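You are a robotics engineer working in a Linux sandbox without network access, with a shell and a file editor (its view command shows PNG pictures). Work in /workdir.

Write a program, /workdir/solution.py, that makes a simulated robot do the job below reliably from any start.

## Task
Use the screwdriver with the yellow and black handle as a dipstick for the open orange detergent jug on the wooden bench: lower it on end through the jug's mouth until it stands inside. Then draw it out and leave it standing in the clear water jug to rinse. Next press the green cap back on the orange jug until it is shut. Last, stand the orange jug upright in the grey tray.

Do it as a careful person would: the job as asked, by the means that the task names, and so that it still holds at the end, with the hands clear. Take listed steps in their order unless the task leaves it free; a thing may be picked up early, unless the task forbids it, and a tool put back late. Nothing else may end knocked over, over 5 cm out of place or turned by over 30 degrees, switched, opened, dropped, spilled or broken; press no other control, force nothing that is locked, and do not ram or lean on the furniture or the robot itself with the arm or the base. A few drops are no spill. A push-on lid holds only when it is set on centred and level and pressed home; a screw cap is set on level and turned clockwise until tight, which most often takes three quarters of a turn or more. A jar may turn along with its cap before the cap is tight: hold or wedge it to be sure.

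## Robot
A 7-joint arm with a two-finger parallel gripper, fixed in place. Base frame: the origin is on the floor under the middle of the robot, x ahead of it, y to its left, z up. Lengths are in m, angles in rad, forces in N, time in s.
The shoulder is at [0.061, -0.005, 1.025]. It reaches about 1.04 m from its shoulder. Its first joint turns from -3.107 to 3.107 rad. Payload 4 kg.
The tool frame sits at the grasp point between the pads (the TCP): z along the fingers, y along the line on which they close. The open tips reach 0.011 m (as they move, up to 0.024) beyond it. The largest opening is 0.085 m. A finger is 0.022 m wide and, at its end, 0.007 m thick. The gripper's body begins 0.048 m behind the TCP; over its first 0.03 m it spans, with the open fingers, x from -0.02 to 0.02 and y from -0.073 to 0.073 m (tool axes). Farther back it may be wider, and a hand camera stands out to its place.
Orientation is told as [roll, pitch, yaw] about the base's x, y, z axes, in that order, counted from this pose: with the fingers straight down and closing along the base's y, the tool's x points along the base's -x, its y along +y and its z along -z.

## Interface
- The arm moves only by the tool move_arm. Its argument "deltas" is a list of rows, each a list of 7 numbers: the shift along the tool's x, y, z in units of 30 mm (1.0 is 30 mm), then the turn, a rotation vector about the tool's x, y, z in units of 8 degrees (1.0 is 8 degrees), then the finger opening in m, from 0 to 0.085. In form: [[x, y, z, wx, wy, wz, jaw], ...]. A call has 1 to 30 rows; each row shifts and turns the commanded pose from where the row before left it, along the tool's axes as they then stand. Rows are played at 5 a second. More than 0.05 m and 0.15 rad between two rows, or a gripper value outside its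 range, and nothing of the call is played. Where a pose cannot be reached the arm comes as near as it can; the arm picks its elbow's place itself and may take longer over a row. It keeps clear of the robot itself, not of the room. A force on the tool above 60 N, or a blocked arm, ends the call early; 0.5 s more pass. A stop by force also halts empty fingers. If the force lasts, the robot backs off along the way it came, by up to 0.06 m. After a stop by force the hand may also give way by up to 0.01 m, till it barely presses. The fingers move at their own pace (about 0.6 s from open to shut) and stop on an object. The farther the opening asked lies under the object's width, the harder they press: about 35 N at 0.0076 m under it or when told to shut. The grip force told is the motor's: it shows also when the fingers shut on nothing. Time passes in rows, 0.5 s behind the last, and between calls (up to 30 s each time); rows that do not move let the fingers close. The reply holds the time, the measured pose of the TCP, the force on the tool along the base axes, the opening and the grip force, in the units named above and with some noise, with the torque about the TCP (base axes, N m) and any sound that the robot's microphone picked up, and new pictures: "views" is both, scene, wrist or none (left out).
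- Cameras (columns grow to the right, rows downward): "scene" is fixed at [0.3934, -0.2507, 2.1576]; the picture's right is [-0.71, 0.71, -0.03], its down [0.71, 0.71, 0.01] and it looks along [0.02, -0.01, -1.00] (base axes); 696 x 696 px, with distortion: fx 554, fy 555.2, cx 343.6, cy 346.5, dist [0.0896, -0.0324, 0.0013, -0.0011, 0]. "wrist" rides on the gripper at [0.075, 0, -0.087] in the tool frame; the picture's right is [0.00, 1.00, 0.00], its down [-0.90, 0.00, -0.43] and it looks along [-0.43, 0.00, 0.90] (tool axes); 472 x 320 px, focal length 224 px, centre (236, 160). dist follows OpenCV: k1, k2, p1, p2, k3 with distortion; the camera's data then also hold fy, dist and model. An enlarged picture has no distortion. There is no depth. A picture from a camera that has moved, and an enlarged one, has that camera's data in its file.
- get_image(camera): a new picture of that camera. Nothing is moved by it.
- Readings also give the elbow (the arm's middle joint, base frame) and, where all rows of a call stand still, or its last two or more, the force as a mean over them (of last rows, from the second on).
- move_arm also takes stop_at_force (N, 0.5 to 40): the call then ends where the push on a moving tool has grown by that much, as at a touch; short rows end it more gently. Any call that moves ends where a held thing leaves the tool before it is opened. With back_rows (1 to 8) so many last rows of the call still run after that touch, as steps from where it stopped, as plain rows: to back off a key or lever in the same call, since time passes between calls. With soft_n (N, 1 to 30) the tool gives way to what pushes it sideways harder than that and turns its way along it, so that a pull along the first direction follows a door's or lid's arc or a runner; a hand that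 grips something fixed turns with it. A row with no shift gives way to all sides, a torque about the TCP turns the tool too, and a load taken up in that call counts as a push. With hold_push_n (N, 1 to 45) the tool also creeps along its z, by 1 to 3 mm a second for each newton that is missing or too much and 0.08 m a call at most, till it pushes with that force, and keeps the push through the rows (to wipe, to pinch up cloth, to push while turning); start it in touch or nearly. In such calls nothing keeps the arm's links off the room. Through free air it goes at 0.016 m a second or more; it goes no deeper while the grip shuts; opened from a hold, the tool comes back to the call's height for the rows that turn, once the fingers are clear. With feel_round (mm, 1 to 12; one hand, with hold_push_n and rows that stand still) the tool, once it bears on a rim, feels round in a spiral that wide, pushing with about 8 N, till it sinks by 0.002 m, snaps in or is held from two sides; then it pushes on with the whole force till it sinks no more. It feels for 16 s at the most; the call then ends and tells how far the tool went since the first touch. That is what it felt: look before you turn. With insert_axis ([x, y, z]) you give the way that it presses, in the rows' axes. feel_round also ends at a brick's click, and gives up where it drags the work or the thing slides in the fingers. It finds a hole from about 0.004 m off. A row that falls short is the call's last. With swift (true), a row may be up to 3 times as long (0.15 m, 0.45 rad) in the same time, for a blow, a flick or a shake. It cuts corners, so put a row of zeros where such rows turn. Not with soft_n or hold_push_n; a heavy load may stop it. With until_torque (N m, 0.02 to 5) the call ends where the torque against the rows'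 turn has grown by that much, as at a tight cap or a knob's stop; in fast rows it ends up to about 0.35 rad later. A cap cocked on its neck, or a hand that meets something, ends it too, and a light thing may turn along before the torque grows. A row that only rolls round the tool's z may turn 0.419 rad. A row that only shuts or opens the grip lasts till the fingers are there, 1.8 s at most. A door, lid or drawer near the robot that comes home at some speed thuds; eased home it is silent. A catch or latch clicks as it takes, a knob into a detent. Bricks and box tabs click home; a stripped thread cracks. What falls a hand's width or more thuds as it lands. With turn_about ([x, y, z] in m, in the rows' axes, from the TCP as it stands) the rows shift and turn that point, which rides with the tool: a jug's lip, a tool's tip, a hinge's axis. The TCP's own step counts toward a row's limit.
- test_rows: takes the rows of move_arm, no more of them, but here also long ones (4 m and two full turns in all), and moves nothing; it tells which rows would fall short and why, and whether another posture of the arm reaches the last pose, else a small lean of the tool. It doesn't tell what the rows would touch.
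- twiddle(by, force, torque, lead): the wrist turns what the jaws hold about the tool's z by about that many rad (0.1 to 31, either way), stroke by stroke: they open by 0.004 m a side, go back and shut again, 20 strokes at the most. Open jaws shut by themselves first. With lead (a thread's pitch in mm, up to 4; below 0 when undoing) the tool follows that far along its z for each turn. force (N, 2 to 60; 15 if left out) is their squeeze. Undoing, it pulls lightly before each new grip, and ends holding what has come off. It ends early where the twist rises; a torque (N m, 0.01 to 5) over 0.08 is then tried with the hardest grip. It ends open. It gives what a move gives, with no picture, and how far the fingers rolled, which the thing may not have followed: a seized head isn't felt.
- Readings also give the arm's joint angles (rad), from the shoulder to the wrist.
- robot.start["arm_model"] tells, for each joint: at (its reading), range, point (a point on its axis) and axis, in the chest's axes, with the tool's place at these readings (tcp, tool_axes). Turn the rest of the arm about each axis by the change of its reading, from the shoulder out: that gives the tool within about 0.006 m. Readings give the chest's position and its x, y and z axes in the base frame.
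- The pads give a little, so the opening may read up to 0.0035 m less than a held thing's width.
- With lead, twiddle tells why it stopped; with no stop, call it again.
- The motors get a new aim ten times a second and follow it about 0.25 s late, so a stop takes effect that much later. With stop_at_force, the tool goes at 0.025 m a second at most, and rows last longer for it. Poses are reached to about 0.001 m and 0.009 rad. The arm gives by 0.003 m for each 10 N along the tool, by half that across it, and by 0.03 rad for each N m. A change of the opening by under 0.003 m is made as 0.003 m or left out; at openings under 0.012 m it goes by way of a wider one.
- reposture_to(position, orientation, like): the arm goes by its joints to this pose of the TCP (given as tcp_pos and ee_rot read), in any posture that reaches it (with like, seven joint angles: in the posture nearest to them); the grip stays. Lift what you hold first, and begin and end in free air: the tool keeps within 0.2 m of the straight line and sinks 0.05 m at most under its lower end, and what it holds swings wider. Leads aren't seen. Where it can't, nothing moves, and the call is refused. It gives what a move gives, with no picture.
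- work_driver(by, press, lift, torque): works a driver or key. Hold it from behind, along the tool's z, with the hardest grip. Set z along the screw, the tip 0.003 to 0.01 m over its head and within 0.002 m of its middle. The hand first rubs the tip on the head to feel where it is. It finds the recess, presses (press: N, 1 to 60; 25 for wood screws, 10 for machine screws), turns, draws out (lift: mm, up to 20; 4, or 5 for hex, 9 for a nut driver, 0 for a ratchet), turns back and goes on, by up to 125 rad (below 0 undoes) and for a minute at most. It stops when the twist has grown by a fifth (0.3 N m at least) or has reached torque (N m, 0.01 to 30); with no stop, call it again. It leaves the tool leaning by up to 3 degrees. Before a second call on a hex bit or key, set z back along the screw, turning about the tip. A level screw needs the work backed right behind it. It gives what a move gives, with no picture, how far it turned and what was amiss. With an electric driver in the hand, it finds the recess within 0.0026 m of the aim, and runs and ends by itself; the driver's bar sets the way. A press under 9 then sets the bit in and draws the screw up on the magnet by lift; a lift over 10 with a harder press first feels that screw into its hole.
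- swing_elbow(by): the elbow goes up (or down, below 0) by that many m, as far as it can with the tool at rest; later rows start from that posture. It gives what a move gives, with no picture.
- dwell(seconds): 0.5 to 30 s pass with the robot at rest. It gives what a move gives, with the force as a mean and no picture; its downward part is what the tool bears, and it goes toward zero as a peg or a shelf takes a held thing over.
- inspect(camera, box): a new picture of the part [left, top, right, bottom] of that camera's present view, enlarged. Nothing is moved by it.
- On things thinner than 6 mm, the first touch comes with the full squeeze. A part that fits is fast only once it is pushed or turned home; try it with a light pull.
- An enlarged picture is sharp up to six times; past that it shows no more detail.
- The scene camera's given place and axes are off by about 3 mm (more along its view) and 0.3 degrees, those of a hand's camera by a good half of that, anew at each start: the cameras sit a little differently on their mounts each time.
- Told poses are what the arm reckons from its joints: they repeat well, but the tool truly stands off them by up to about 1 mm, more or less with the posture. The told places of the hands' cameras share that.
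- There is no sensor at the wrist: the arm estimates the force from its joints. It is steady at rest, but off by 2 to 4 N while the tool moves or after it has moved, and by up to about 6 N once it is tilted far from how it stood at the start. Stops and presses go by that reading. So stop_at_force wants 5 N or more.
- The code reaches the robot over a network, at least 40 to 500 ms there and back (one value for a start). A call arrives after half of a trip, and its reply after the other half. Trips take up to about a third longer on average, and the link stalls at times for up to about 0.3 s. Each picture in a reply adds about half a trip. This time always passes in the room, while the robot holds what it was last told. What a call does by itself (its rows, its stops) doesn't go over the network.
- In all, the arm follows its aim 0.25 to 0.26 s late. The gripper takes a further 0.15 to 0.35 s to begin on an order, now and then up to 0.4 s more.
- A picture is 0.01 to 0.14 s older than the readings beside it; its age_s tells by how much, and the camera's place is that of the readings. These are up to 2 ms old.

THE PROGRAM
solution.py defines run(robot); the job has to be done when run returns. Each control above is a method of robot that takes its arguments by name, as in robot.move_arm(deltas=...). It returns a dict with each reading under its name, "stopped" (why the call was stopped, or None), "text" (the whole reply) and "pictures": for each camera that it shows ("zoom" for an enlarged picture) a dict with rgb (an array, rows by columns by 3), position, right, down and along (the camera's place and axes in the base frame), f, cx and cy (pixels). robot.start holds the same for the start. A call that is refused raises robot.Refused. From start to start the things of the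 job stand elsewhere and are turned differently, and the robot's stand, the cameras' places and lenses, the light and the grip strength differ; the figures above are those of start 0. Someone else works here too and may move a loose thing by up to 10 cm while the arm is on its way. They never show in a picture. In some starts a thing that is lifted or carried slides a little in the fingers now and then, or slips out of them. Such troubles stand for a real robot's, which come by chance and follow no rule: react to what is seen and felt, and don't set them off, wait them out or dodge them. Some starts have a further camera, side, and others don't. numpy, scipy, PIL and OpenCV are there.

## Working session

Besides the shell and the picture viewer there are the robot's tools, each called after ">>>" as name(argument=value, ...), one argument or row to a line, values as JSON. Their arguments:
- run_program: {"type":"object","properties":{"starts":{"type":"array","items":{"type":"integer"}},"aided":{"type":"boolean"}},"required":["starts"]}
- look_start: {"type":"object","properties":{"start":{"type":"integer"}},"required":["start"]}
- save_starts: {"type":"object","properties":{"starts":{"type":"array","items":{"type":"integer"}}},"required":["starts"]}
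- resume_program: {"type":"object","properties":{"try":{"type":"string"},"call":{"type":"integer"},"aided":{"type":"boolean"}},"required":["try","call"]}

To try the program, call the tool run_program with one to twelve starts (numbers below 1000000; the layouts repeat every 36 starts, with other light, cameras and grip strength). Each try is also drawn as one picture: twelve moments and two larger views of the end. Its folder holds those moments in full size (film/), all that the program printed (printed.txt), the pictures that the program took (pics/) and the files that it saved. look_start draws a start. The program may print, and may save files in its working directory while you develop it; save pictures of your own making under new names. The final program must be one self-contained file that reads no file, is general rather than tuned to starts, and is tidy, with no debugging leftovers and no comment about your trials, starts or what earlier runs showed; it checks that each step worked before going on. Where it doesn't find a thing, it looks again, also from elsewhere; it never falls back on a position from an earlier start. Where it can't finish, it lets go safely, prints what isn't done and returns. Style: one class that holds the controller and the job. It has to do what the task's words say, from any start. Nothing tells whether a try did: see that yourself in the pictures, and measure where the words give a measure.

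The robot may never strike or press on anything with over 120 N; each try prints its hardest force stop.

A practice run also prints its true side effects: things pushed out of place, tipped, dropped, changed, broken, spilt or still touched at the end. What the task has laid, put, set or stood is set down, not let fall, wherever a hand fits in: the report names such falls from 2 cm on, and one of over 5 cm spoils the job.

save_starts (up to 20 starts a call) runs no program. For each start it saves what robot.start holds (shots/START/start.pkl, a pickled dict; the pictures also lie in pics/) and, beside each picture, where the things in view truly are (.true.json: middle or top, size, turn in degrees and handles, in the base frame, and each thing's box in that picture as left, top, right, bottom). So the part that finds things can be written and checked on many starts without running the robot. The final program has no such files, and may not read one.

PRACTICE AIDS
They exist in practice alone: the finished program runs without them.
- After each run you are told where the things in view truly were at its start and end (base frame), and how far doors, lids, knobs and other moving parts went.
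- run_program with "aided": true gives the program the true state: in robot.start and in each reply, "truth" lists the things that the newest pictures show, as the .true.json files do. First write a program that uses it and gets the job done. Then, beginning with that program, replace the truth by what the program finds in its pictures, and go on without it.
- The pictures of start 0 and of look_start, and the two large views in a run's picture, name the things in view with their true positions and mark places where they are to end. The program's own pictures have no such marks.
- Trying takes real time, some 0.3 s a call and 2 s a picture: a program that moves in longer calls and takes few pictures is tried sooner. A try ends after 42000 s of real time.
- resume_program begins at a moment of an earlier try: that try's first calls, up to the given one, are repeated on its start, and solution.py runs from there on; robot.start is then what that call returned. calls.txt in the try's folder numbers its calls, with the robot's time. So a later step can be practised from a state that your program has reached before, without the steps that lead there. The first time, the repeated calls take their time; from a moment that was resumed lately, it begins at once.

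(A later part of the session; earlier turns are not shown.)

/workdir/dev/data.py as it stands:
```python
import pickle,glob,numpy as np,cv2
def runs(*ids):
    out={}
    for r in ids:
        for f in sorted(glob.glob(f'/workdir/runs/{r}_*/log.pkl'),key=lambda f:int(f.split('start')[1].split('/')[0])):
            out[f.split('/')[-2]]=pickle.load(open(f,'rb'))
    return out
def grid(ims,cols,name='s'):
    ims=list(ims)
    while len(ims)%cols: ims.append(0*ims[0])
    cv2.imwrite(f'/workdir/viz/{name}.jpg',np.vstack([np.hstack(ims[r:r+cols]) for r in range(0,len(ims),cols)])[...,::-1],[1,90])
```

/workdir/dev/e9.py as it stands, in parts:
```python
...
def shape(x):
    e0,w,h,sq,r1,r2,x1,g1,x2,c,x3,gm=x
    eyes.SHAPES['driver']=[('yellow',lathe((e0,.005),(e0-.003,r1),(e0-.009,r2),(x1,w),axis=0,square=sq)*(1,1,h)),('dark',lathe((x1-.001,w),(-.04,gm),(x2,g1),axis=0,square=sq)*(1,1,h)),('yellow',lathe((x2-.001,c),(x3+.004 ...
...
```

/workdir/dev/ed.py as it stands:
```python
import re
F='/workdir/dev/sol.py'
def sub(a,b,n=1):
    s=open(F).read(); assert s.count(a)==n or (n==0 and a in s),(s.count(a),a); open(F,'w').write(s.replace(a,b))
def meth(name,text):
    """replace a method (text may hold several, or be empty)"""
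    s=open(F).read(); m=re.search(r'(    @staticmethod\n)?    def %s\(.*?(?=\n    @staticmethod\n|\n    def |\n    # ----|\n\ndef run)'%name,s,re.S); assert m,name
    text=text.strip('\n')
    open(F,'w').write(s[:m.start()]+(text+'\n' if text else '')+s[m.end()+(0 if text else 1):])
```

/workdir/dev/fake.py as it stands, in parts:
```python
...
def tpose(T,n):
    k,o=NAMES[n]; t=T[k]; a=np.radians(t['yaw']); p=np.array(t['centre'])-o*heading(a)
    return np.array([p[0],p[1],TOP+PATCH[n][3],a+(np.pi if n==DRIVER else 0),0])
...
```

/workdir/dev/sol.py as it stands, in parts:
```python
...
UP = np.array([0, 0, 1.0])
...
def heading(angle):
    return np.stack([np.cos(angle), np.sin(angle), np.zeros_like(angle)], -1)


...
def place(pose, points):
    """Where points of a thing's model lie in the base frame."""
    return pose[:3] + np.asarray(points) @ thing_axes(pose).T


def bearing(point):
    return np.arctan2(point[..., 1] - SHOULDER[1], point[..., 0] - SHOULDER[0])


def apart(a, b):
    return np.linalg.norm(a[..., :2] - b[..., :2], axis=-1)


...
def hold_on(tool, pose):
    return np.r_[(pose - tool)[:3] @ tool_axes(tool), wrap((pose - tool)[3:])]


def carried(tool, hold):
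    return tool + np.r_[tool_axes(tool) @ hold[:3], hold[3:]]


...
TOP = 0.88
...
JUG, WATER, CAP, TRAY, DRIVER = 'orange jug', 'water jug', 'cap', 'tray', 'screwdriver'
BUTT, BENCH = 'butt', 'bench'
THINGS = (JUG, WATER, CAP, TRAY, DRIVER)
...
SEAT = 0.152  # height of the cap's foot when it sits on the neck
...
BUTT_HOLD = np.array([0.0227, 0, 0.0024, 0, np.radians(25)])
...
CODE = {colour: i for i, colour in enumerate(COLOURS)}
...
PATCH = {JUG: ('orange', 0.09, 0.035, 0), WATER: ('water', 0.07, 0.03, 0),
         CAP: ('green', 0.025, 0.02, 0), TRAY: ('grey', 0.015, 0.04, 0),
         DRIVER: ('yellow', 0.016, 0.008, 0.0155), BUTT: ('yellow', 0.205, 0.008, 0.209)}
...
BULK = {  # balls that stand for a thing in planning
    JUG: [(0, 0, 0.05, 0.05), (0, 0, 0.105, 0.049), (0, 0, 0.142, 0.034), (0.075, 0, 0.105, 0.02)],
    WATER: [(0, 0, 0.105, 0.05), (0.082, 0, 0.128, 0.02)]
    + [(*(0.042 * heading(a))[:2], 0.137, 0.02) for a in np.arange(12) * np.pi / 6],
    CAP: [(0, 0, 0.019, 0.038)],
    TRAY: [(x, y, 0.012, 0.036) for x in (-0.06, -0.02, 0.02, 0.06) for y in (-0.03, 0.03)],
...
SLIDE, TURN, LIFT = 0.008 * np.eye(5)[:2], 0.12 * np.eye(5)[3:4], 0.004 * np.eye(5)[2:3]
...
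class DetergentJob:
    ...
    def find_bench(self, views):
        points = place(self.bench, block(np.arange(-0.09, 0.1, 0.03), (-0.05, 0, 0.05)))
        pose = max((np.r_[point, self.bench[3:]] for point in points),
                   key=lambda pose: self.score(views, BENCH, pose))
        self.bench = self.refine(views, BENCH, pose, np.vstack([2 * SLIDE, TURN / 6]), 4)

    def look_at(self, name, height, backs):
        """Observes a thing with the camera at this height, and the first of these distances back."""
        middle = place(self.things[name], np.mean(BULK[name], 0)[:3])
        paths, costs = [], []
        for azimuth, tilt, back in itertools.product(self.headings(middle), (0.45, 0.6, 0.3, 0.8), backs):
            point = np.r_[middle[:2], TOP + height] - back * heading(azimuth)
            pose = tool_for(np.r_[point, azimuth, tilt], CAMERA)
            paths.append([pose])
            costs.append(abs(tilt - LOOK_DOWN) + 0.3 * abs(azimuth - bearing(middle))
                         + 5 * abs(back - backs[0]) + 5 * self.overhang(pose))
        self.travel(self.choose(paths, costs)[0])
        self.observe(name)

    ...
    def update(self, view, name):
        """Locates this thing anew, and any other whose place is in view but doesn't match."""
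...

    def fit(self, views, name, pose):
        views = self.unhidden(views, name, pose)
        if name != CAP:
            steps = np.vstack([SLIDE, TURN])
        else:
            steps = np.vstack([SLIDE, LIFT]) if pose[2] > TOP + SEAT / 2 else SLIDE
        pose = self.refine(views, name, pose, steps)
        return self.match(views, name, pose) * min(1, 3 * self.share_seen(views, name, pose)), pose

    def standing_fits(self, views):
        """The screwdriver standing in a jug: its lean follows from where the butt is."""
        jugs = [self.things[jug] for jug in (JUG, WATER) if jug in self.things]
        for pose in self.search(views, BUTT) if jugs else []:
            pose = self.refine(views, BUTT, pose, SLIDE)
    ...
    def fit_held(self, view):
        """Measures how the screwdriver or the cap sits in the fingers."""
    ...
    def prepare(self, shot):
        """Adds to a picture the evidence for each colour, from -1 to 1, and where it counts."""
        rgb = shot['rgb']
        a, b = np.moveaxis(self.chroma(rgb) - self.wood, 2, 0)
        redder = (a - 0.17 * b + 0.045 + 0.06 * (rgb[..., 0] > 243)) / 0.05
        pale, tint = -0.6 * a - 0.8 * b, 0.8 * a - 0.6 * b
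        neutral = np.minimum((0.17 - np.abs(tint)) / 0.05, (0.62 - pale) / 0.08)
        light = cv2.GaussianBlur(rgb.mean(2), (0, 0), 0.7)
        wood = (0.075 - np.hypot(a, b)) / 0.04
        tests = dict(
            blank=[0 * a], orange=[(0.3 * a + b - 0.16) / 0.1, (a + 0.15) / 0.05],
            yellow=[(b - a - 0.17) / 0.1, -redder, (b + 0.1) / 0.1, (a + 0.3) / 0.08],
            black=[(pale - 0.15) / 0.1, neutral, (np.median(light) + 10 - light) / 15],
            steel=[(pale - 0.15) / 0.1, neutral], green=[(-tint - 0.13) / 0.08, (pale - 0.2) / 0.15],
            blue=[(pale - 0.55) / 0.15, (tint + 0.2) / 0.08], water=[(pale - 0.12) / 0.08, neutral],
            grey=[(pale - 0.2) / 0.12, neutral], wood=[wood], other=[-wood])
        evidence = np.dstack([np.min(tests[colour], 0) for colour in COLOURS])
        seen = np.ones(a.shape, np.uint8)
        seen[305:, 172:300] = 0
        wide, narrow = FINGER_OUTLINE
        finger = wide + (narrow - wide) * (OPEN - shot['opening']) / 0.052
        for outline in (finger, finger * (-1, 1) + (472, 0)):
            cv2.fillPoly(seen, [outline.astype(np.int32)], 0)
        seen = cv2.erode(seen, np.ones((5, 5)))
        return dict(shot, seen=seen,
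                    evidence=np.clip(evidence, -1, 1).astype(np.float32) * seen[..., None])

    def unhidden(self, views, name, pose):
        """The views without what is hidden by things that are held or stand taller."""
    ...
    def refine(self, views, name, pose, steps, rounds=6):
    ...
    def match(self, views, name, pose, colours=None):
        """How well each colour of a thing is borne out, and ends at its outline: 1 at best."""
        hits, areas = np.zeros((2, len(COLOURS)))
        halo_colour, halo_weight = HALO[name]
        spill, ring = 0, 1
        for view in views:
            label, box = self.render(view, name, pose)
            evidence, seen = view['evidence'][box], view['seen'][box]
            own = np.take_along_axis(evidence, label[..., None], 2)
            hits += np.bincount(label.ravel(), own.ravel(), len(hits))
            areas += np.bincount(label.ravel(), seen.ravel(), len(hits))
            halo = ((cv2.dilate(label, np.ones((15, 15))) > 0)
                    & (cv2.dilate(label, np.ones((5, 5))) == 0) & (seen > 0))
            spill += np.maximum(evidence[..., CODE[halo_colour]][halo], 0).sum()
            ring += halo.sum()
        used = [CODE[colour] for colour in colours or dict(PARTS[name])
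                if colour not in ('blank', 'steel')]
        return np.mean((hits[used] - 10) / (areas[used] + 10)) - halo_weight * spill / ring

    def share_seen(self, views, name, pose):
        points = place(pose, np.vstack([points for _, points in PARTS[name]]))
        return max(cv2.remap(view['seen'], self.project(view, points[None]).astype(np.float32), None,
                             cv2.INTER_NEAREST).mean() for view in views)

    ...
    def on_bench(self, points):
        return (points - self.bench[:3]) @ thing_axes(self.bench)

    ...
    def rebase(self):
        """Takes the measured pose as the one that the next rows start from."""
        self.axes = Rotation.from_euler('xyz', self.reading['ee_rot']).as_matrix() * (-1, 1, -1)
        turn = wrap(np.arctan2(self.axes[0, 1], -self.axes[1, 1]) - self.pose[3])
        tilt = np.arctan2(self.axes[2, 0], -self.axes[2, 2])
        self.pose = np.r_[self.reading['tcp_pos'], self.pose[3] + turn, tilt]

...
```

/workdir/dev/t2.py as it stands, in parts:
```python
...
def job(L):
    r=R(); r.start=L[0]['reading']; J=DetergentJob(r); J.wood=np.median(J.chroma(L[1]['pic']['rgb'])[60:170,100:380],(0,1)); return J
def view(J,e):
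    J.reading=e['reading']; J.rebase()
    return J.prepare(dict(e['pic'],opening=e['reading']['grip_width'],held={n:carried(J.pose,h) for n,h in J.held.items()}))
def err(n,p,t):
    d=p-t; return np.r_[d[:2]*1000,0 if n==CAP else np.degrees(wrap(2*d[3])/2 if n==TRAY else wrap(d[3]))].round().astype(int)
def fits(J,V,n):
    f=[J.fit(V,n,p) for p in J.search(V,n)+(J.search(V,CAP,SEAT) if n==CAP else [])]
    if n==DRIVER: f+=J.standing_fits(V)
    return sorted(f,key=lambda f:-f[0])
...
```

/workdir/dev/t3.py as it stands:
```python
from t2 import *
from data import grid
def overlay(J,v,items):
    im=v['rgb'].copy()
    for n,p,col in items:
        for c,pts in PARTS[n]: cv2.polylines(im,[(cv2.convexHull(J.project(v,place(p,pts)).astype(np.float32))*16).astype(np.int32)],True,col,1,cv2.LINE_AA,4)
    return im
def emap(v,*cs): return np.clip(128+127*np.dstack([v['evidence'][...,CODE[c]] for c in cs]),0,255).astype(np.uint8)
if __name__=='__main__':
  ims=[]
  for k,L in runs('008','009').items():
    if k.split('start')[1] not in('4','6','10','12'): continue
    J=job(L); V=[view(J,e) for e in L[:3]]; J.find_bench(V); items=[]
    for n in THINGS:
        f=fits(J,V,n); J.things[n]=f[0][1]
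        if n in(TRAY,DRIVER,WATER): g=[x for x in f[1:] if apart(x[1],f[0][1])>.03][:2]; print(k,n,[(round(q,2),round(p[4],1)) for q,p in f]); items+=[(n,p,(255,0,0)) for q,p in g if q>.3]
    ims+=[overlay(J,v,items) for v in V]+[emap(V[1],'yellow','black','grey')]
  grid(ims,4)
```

View /workdir/viz/s.jpg

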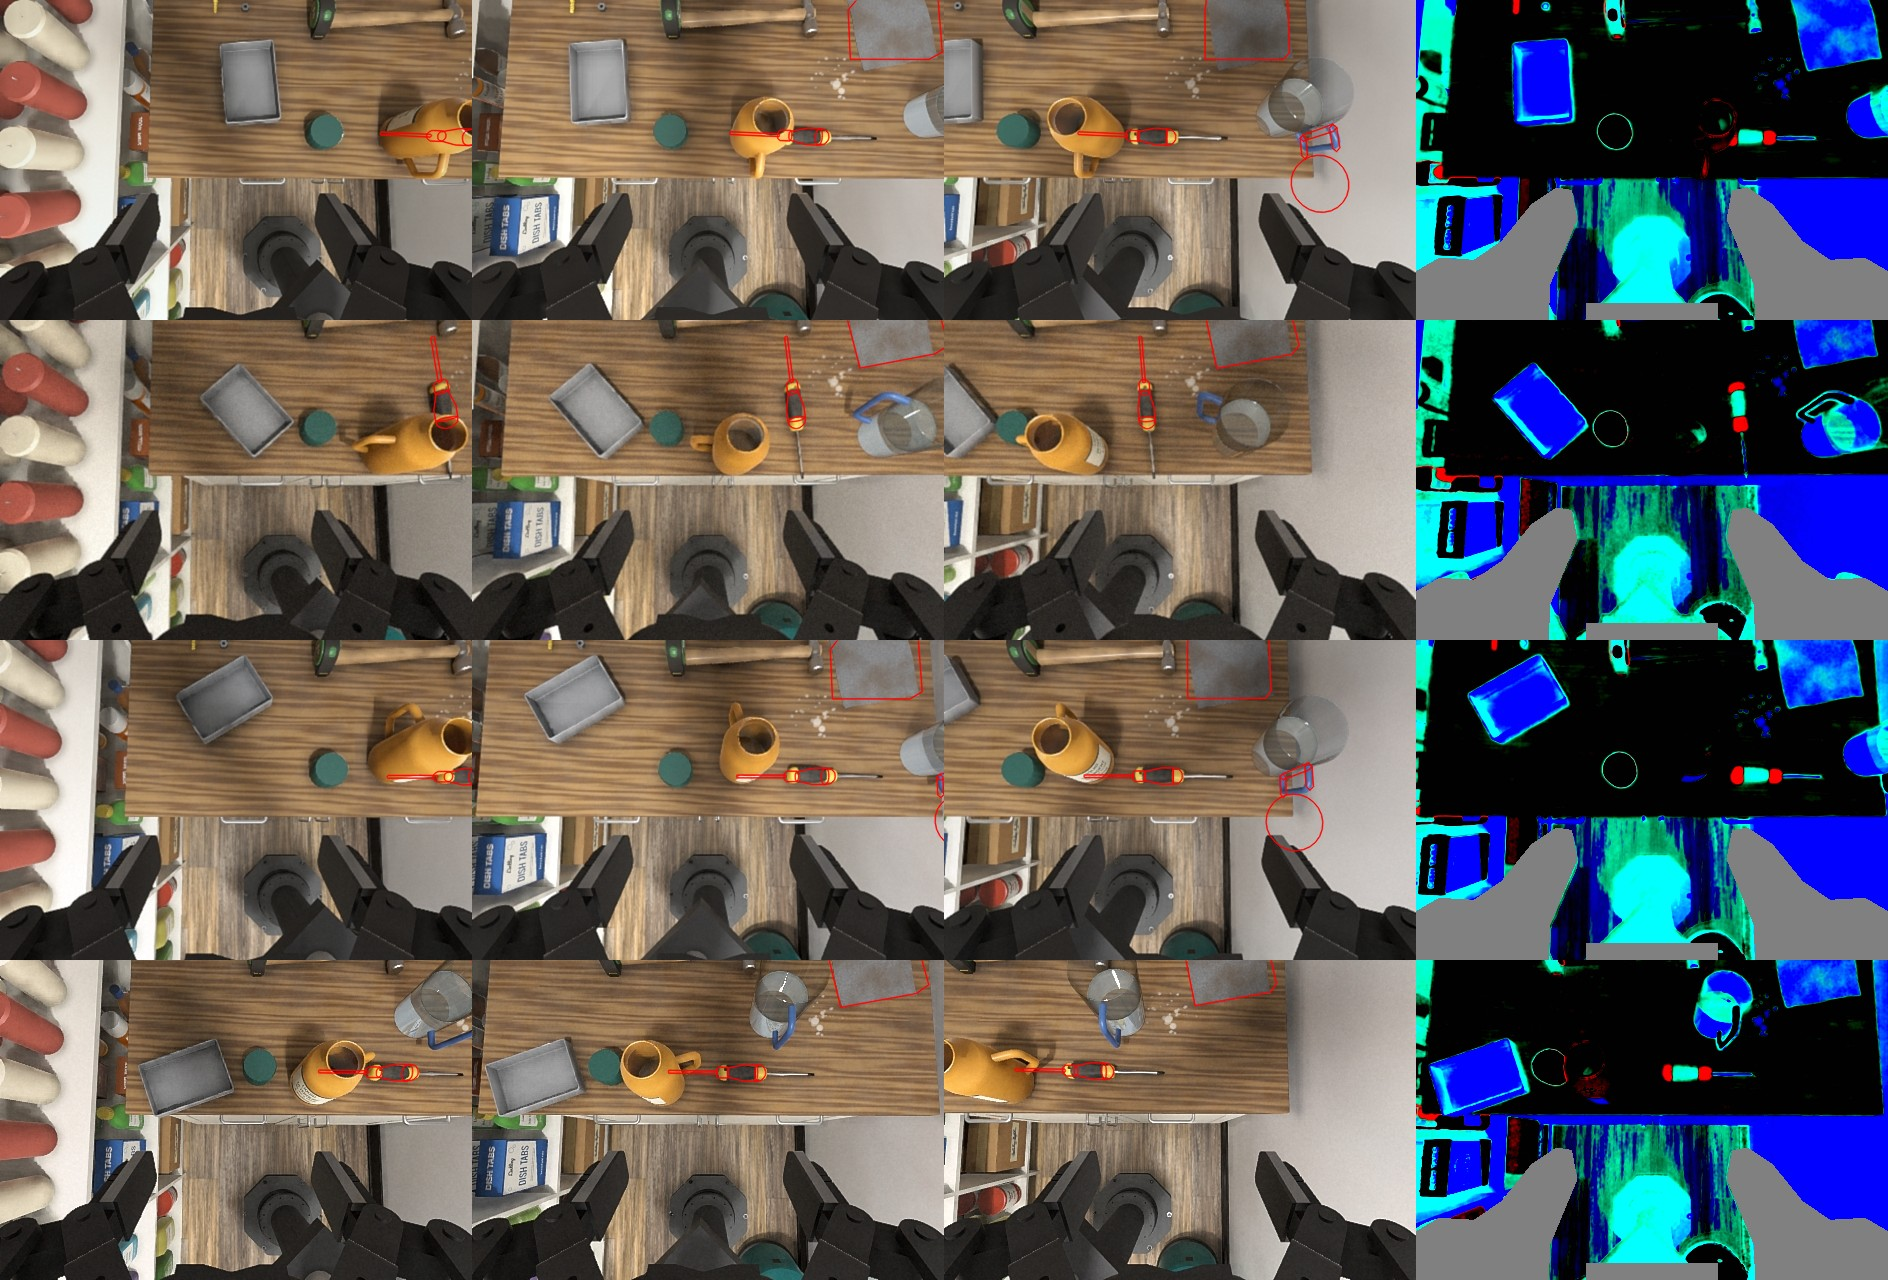

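```bash
cd /workdir/dev; python - <<'EOF'
from ed import *
meth('fit','''
    def fit(self, views, name, pose):
        """The best pose near this one, and its merit; little seen or oddly placed counts less."""
        views = self.unhidden(views, name, pose)
        if name != CAP:
            steps = np.vstack([SLIDE, TURN])
        else:
            steps = np.vstack([SLIDE, LIFT]) if pose[2] > TOP + SEAT / 2 else SLIDE
        pose = self.refine(views, name, pose, steps)
        inward = self.on_bench(middle_of(name, pose))[0]
        return (self.match(views, name, pose) * min(1, 3 * self.share_seen(views, name, pose))
                - 10 * max(0.015 - inward, inward - 0.31, 0)), pose
''')
sub("middle = place(self.things[name], np.mean(BULK[name], 0)[:3])","middle = middle_of(name, self.things[name])")
sub("def bearing(",'''def middle_of(name, pose):
    return place(pose, np.mean(BULK[name], 0)[:3])


def bearing(''')
sub("""        return np.mean((hits[used] - 10) / (areas[used] + 10)) - halo_weight * spill / ring
""","""        shaft = hits[CODE['steel']] / (areas[CODE['steel']] + 20)
        return (np.mean((hits[used] - 10) / (areas[used] + 10)) + 0.2 * shaft
                - halo_weight * spill / ring)
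""")
sub("""        tests = dict(
            blank=[0 * a], orange=[(0.3 * a + b - 0.16) / 0.1, (a + 0.15) / 0.05],
""","""        orange = np.minimum((0.3 * a + b - 0.16) / 0.1, (a + 0.15) / 0.05)
        label = np.minimum(np.minimum((pale - 0.2) / 0.1, neutral), 0)  # neither for nor against
        tests = dict(
            blank=[0 * a], orange=[np.maximum(orange, label)],
""")
EOF
cat > t4.py <<'EOF'
from t2 import *
res={}
TG={'water':WATER,'jug':JUG,'jug2':JUG,'driver':DRIVER,'pre':DRIVER,'reloc_pre':DRIVER,'cap':CAP,'cap_pre':CAP,'tray':TRAY,'jug_side':JUG,'water_side':WATER,'cap_side':JUG,'jug_high':JUG,'water_high':WATER,'left':DRIVER,'rinsing':DRIVER,'cap_on':CAP,'jug_pre':CAP,'jug_carry':TRAY,'jug3':CAP,'done':CAP}
def dtruth(o):
    c=np.array(o['centre']); a=np.array(o['handles'][0])-c; a/=np.linalg.norm(a); return np.r_[c+a*.104,np.arctan2(a[1],a[0]),np.arcsin(a[2])]
for k,L in runs(sys.argv[1]).items():
    J=job(L); J.find_bench([view(J,e) for e in L[:3]]); T={}
    for e in L[::-1]: T.update(e['T'])
    for e in L[3:]:
        T.update(e['T']); tag=e['tag']; n=TG.get(tag)
        if not n: continue
        J.things={m:tpose(T,m) for m in THINGS}; J.things[CAP][2]=T['detergent jug cap']['foot_top_z'][0]; d=dtruth(T['flat screwdriver'])
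        if d[4]>1: J.things[DRIVER]=d
        J.held={}; J.reading=e['reading']; J.rebase()
        if tag[-4:] in('side','high'): J.held={CAP:hold_on(J.pose,np.r_[J.pose[:3]-.024*UP,J.pose[3],0])} if tag=='cap_side' else {DRIVER:BUTT_HOLD}
        if tag=='jug_carry':
            if T['detergent jug']['foot_top_z'][0]<.9: J.held={CAP:hold_on(J.pose,np.r_[J.pose[:3]-.024*UP,J.pose[3],0])}
            else: J.held={m:hold_on(J.pose,J.things[m]) for m in(CAP,JUG)}
        v=view(J,e); before={m:p.copy() for m,p in J.things.items()}; t0=time.time()
        try: J.fit_held(v)
        except RuntimeError as x: print(k,tag,x)
        if tag[-4:]=='high':
            q=[J.match(J.unhidden([v],n,p),n,p,[PATCH[n][0]]) for p in [before[n]]]
            res.setdefault(tag,[]).append(np.r_[q[0]*10]); continue
        ok=J.update(v,n); dt=time.time()-t0
        for m in THINGS:
            if apart(before[m],J.things[m])>.015 or abs(before[m][2]-J.things[m][2])>.01: print(k,tag,'JUMP',m,(J.things[m]-before[m])*1000)
        if not ok: print(k,tag,'not found'); continue
        f=fits(J,[v],n); rest=[q for q,p in f if apart(p,before[n])>.03]; p=J.things[n]; dd=(p-before[n])[:3]*1000; H=np.array([heading(J.pose[3]),heading(J.pose[3]+np.pi/2),UP])
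        m=BUTT if n==DRIVER and p[4]>1 else n
        res.setdefault(tag,[]).append(np.r_[H@dd,err(n,p,before[n])[2],10*(J.match([v],m,p) if m==BUTT else J.fit([v],n,p)[0]),10*max(rest+[-.5]),dt])
for tag,r in res.items():
    r=np.array(r)
    if r.shape[1]==1: print(tag,r[:,0]); continue
    print(tag.ljust(10),'mean',r.mean(0)[:4],'std',r.std(0)[:4],'q',np.sort(r[:,4])[:3],'false %.1f'%r[:,5].max(),'t %.1f'%r[:,6].mean())
EOF
timeout 500 python t4.py 008 > /tmp/a.txt 2>&1 & timeout 500 python t4.py 009; wait; cat /tmp/a.txt; timeout 200 python t2.py
```

```text
009_start8 water_high the screwdriver is not seen in the fingers
009_start9 jug_high the screwdriver is not seen in the fingers
009_start9 water_high the screwdriver is not seen in the fingers
009_start10 jug_high the screwdriver is not seen in the fingers
009_start10 water_high the screwdriver is not seen in the fingers
009_start11 water_high the screwdriver is not seen in the fingers
009_start13 water_high the screwdriver is not seen in the fingers
009_start13 cap_on JUMP cap [    5.6    -1.9    13.1 -2111.8     0. ]
009_start13 jug3 JUMP cap [    4.1    -0.9    12.4 -2111.8     0. ]
009_start13 jug_pre JUMP cap [    5.6    -1.9    12.5 -2111.8     0. ]
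009_start14 pre JUMP tray [-309.5 -505.7    0.   637.2    0. ]
009_start14 water_high the screwdriver is not seen in the fingers
water      mean [0.6 0.8 0.  0. ] std [2.3 1.9 0.  0. ] q [6.5 6.6 6.6] false 4.9 t 0.3
jug        mean [1.1 1.1 0.  0.1] std [2.1 1.6 0.  0.6] q [5.7 7.2 7.2] false -5.0 t 0.2
driver     mean [ 0.1  0.8  0.  -0.1] std [2.5 1.9 0.  0.3] q [6.9 9.  9.7] false 6.6 t 0.2
reloc_pre  mean [ 1.1  1.   0.  -0.2] std [1.6 2.5 0.  0.4] q [5.4 8.9 9. ] false 3.7 t 0.2
pre        mean [1.3 1.1 0.  0. ] std [2.2 2.5 0.  0.5] q [6.4 7.2 7.9] false 4.2 t 0.2
jug_side   mean [1.7 0.9 0.  0.1] std [2.8 2.1 0.  1. ] q [7.2 7.3 7.7] false 0.7 t 0.2
jug_high [5.4 6.4 7.1 7.4 4.9 5.9 7.3]
water_side mean [5.  0.8 0.  0.3] std [4.7 1.7 0.  0.7] q [5.9 6.1 6.9] false 3.1 t 0.3
water_high [9.6 9.6 9.9 9.8 9.9 9.9 9.9]
left       mean [ 1.7  0.9 -3.7  2. ] std [2.9 2.  0.9 2.3] q [6.4 7.  9.3] false 5.9 t 0.2
rinsing    mean [ 0.3  1.2 -3.3  1. ] std [3.3 2.3 1.2 3.3] q [8.2 9.2 9.3] false 4.9 t 0.2
jug2       mean [ 1.2  1.1  0.  -0.1] std [2.3 1.7 0.  0.8] q [5.5 7.4 7.9] false 0.3 t 0.1
cap        mean [0.6 1.  0.  0. ] std [1.5 1.8 0.  0. ] q [9.7 9.7 9.9] false -5.0 t 0.1
cap_pre    mean [1.3 1.  0.  0. ] std [1.1 1.5 0.  0. ] q [7.9 8.1 8.4] false -5.0 t 0.0
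cap_side   mean [1.5 0.8 0.  4.4] std [2.5 1.7 0.  7.4] q [6.7 7.5 7.8] false -5.0 t 0.2
cap_on     mean [1.8 0.9 3.9 0. ] std [2.1 1.9 4.8 0. ] q [9.5 9.5 9.5] false 0.0 t 0.1
tray       mean [ 1.3  0.7  0.  -0.1] std [2.2 2.4 0.  0.6] q [8.1 8.9 9.8] false -0.1 t 0.1
jug3       mean [0.9 0.8 4.8 0. ] std [1.9 2.  4.2 0. ] q [9.6 9.7 9.7] false -3.6 t 0.1
jug_pre    mean [1.7 1.  4.1 0. ] std [2.2 1.8 4.4 0. ] q [8.4 8.8 9. ] false -0.0 t 0.1
jug_carry  mean [1.4 1.  0.  0.1] std [2.7 2.  0.  0.6] q [6.9 7.4 7.9] false -2.2 t 0.1
done       mean [0.7 0.9 1.2 0. ] std [1.9 2.6 5.2 0. ] q [9.6 9.7 9.7] false -5.0 t 0.1
008_start1 water_high the screwdriver is not seen in the fingers
008_start2 water_high the screwdriver is not seen in the fingers
008_start3 water_high the screwdriver is not seen in the fingers
008_start4 water_high the screwdriver is not seen in the fingers
008_start5 water_high the screwdriver is not seen in the fingers
water      mean [-0.1  0.2  0.   0. ] std [1.1 2.4 0.  0.6] q [5.6 6.1 6.6] false 3.3 t 0.3
jug        mean [ 0.1 -0.2  0.  -0.2] std [1.4 0.8 0.  0.7] q [6.5 7.2 7.5] false -5.0 t 0.1
driver     mean [-0.4 -0.4  0.   0. ] std [1.7 0.9 0.  0. ] q [9.1 9.4 9.4] false 6.7 t 0.2
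pre        mean [0.5 0.4 0.  0. ] std [0.7 0.8 0.  0. ] q [7.  7.9 8.2] false 3.8 t 0.2
jug_side   mean [ 0.2 -0.7  0.  -0.2] std [1.3 1.8 0.  0.7] q [6.4 7.9 8.1] false -0.0 t 0.2
jug_high [5.6 7.7 7.7 7.3 7.  4.5]
water_side mean [ 4.5 -0.3  0.  -0.2] std [2.7 1.5 0.  0.9] q [6.2 6.2 6.5] false 4.0 t 0.4
water_high [9.9 9.9 9.9 9.7 9.9 9.6]
left       mean [ 0.9 -0.9 -2.7 -0.3] std [1.4 1.2 0.9 3.2] q [8.4 8.9 9. ] false 2.5 t 0.2
rinsing    mean [-0.5 -0.3 -2.6  0.3] std [1.5 1.3 0.8 3. ] q [8.6 8.9 8.9] false 2.4 t 0.2
jug2       mean [ 0.4 -0.   0.  -0.2] std [1.2 0.7 0.  0.7] q [6.8 7.2 7.3] false -5.0 t 0.1
cap        mean [ 0.4 -0.8  0.   0. ] std [1.5 0.9 0.  0. ] q [9.6 9.8 9.8] false -5.0 t 0.0
cap_pre    mean [ 1.4 -0.4  0.   0. ] std [1.8 1.3 0.  0. ] q [8.9 9.4 9.5] false -0.6 t 0.0
cap_side   mean [ 0.4 -0.3  0.  -2. ] std [1.1 0.7 0.  4.6] q [7.3 7.9 8.3] false -5.0 t 0.2
cap_on     mean [ 1.2 -0.8  0.8  0. ] std [1.3 1.  2.  0. ] q [9.  9.2 9.6] false -2.2 t 0.1
tray       mean [ 0.2 -0.4  0.  -0.2] std [2.2 0.8 0.  0.4] q [8.4 9.4 9.8] false -1.6 t 0.2
jug3       mean [ 0.3 -0.8  1.6  0. ] std [1.1 1.  2.7 0. ] q [9.7 9.7 9.7] false -5.0 t 0.1
jug_pre    mean [ 1.2 -0.6  0.8  0. ] std [1.3 1.  1.9 0. ] q [8.9 9.  9. ] false -2.2 t 0.1
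jug_carry  mean [ 0.1 -0.4  0.   0.2] std [1.9 2.3 0.  0.4] q [7.1 9.3 9.5] false 0.0 t 0.2
done       mean [ 0.4 -0.4 -3.2  0. ] std [2.2 1.  1.9 0. ] q [9.5 9.7 9.8] false -5.0 t 0.1
reloc_pre  mean [ 0.5 -1.5  0.   0. ] std [0.5 1.4 0.  0. ] q [ 8.9  9.  10.1] false 4.0 t 0.2
008_start1 | ora 0.85 [ 1  2 -3]  | wat 0.74 [-6 -8 -7] -0.03 | cap 0.88 [ 1 -1  0] -0.54 | tra 0.91 [ 2 -2  1] -0.01 | scr 0.80 [2 0 0] 0.34 3s
008_start2 | ora 0.74 [-2 -4 -1]  | wat 0.54 [ 1 -5 -1] 0.01 | cap 0.90 [ 0 -2  0] -0.17 | tra 0.91 [ 1 -2  0] 0.44 | scr 0.76 [-2 -2  0] 0.41 3s
008_start3 | ora 0.67 [ 1  1 -3]  | wat 0.61 [-2 -3  0] 0.16 | cap 0.94 [0 2 0] -0.10 | tra 0.96 [2 2 0] 0.40 | scr 0.91 [ 0 -1 -1] 0.39 3s
008_start4 | ora 0.77 [-4  3 -2]  | wat 0.81 [-1  1  1] 0.12 | cap 0.90 [-3  2  0] -0.52 | tra 0.93 [-4  3 -1] 0.20 | scr 0.89 [-2  2 -1] 0.67 3s
008_start5 | ora 0.63 [ 2 -2 -2]  | wat 0.68 [-5 -9  6] 0.15 | cap 0.90 [ 0 -3  0] -0.44 | tra 0.83 [ 1 -2  0] 0.45 | scr 0.88 [0 0 0] 0.42 3s
008_start6 | ora 0.76 [1 0 2] 0.00 | wat 0.69 [ 2 -1  1] -0.00 | cap 0.80 [0 0 0] -0.43 | tra 0.92 [ 0 -1  1] 0.55 | scr 0.44 [1 3 1] 0.29 3s
009_start7 | ora 0.79 [3 3 0]  | wat 0.73 [-1 -9 -7] -0.01 | cap 0.89 [4 2 0] -0.50 | tra 0.94 [5 2 1] 0.48 | scr 0.84 [2 4 0] 0.35 3s
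009_start8 | ora 0.76 [ 0 -1 -1]  | wat 0.57 [ 1 -5 -3] 0.13 | cap 0.92 [2 0 0] -0.75 | tra 0.87 [ 2 -2  0] 0.30 | scr 0.81 [ 1  1 -1] 0.42 3s
009_start9 | ora 0.70 [0 0 0]  | wat 0.68 [-2 -1  1] 0.16 | cap 0.69 [-1  0  0] -0.19 | tra 0.74 [-2 -1  0] -0.08 | scr 0.59 [-2  1  0] -0.00 3s
009_start10 | ora 0.66 [-3  0 -2]  | wat 0.69 [ 4  8 13] 0.19 | cap 0.93 [-3 -3  0] -0.52 | tra 0.96 [-2 -4  0] 0.32 | scr 0.90 [-4 -2 -1] 0.45 3s
009_start11 | ora 0.76 [ 1  8 -1]  | wat 0.81 [-3  3  0] -0.01 | cap 0.87 [0 4 0] -0.50 | tra 0.94 [0 6 0] -0.05 | scr 0.83 [2 7 0] 0.34 3s
009_start12 | ora 0.71 [ 1 -4 -1]  | wat 0.70 [ 2 -2  2] 0.00 | cap 0.92 [ 2 -3  0]  | tra 0.83 [ 1 -2 -1] 0.46 | scr 0.87 [1 0 0] 0.43 3s
009_start13 | ora 0.70 [ 1 -4 -2]  | wat 0.51 [-1 -5  1] 0.00 | cap 0.90 [ 3 -3  0]  | tra 0.94 [ 4 -3 -1] 0.39 | scr 0.74 [-2 -3 -2] 0.46 3s
009_start14 | ora 0.83 [ 2 -1 -1]  | wat 0.45 [ 4  0 -2] 0.26 | cap 0.95 [ 4 -2  0] -1.28 | tra 0.85 [ 4  1 -1] -0.07 | scr 0.79 [ 1 -3  0] 0.36 3s
```

```bash
cd /workdir/dev; cat > t5.py <<'EOF'
from t3 import *
R8=runs('008','009'); ims=[]
for k,tags in(('008_start6',[0,1,2]),('008_start2',['water_high']),('009_start9',['jug_high',1]),('009_start13',['cap_on']),('009_start14',['pre'])):
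    L=R8[k]; J=job(L)
    for j,e in enumerate(L):
        if j in tags or e['tag'] in tags:
            v=view(J,e); it=[]
            if 'high' in e['tag']: it=[(DRIVER,carried(J.pose,BUTT_HOLD),(255,0,0))]
            if e['tag']=='cap_on': print(e['T']['detergent jug cap'],e['T']['detergent jug'])
            if e['tag']=='pre': it=[(TRAY,tpose(e['T'],TRAY),(255,0,0))]
            ims+=[overlay(J,v,it),emap(v,'yellow','black','steel')]
grid(ims,4)
EOF
python t5.py
```

```text
{'name': 'detergent jug cap', 'centre': [0.475, -0.404, 1.055], 'size': [0.073, 0.072, 0.038], 'yaw': 121.0, 'tilt': 16, 'foot_top_z': [1.023, 1.087], 't': 145.7} {'name': 'detergent jug', 'centre': [0.452, -0.386, 0.962], 'size': [0.144, 0.096, 0.165], 'yaw': 139.0, 'tilt': 0, 'foot_top_z': [0.88, 1.045], 't': 145.7}
```

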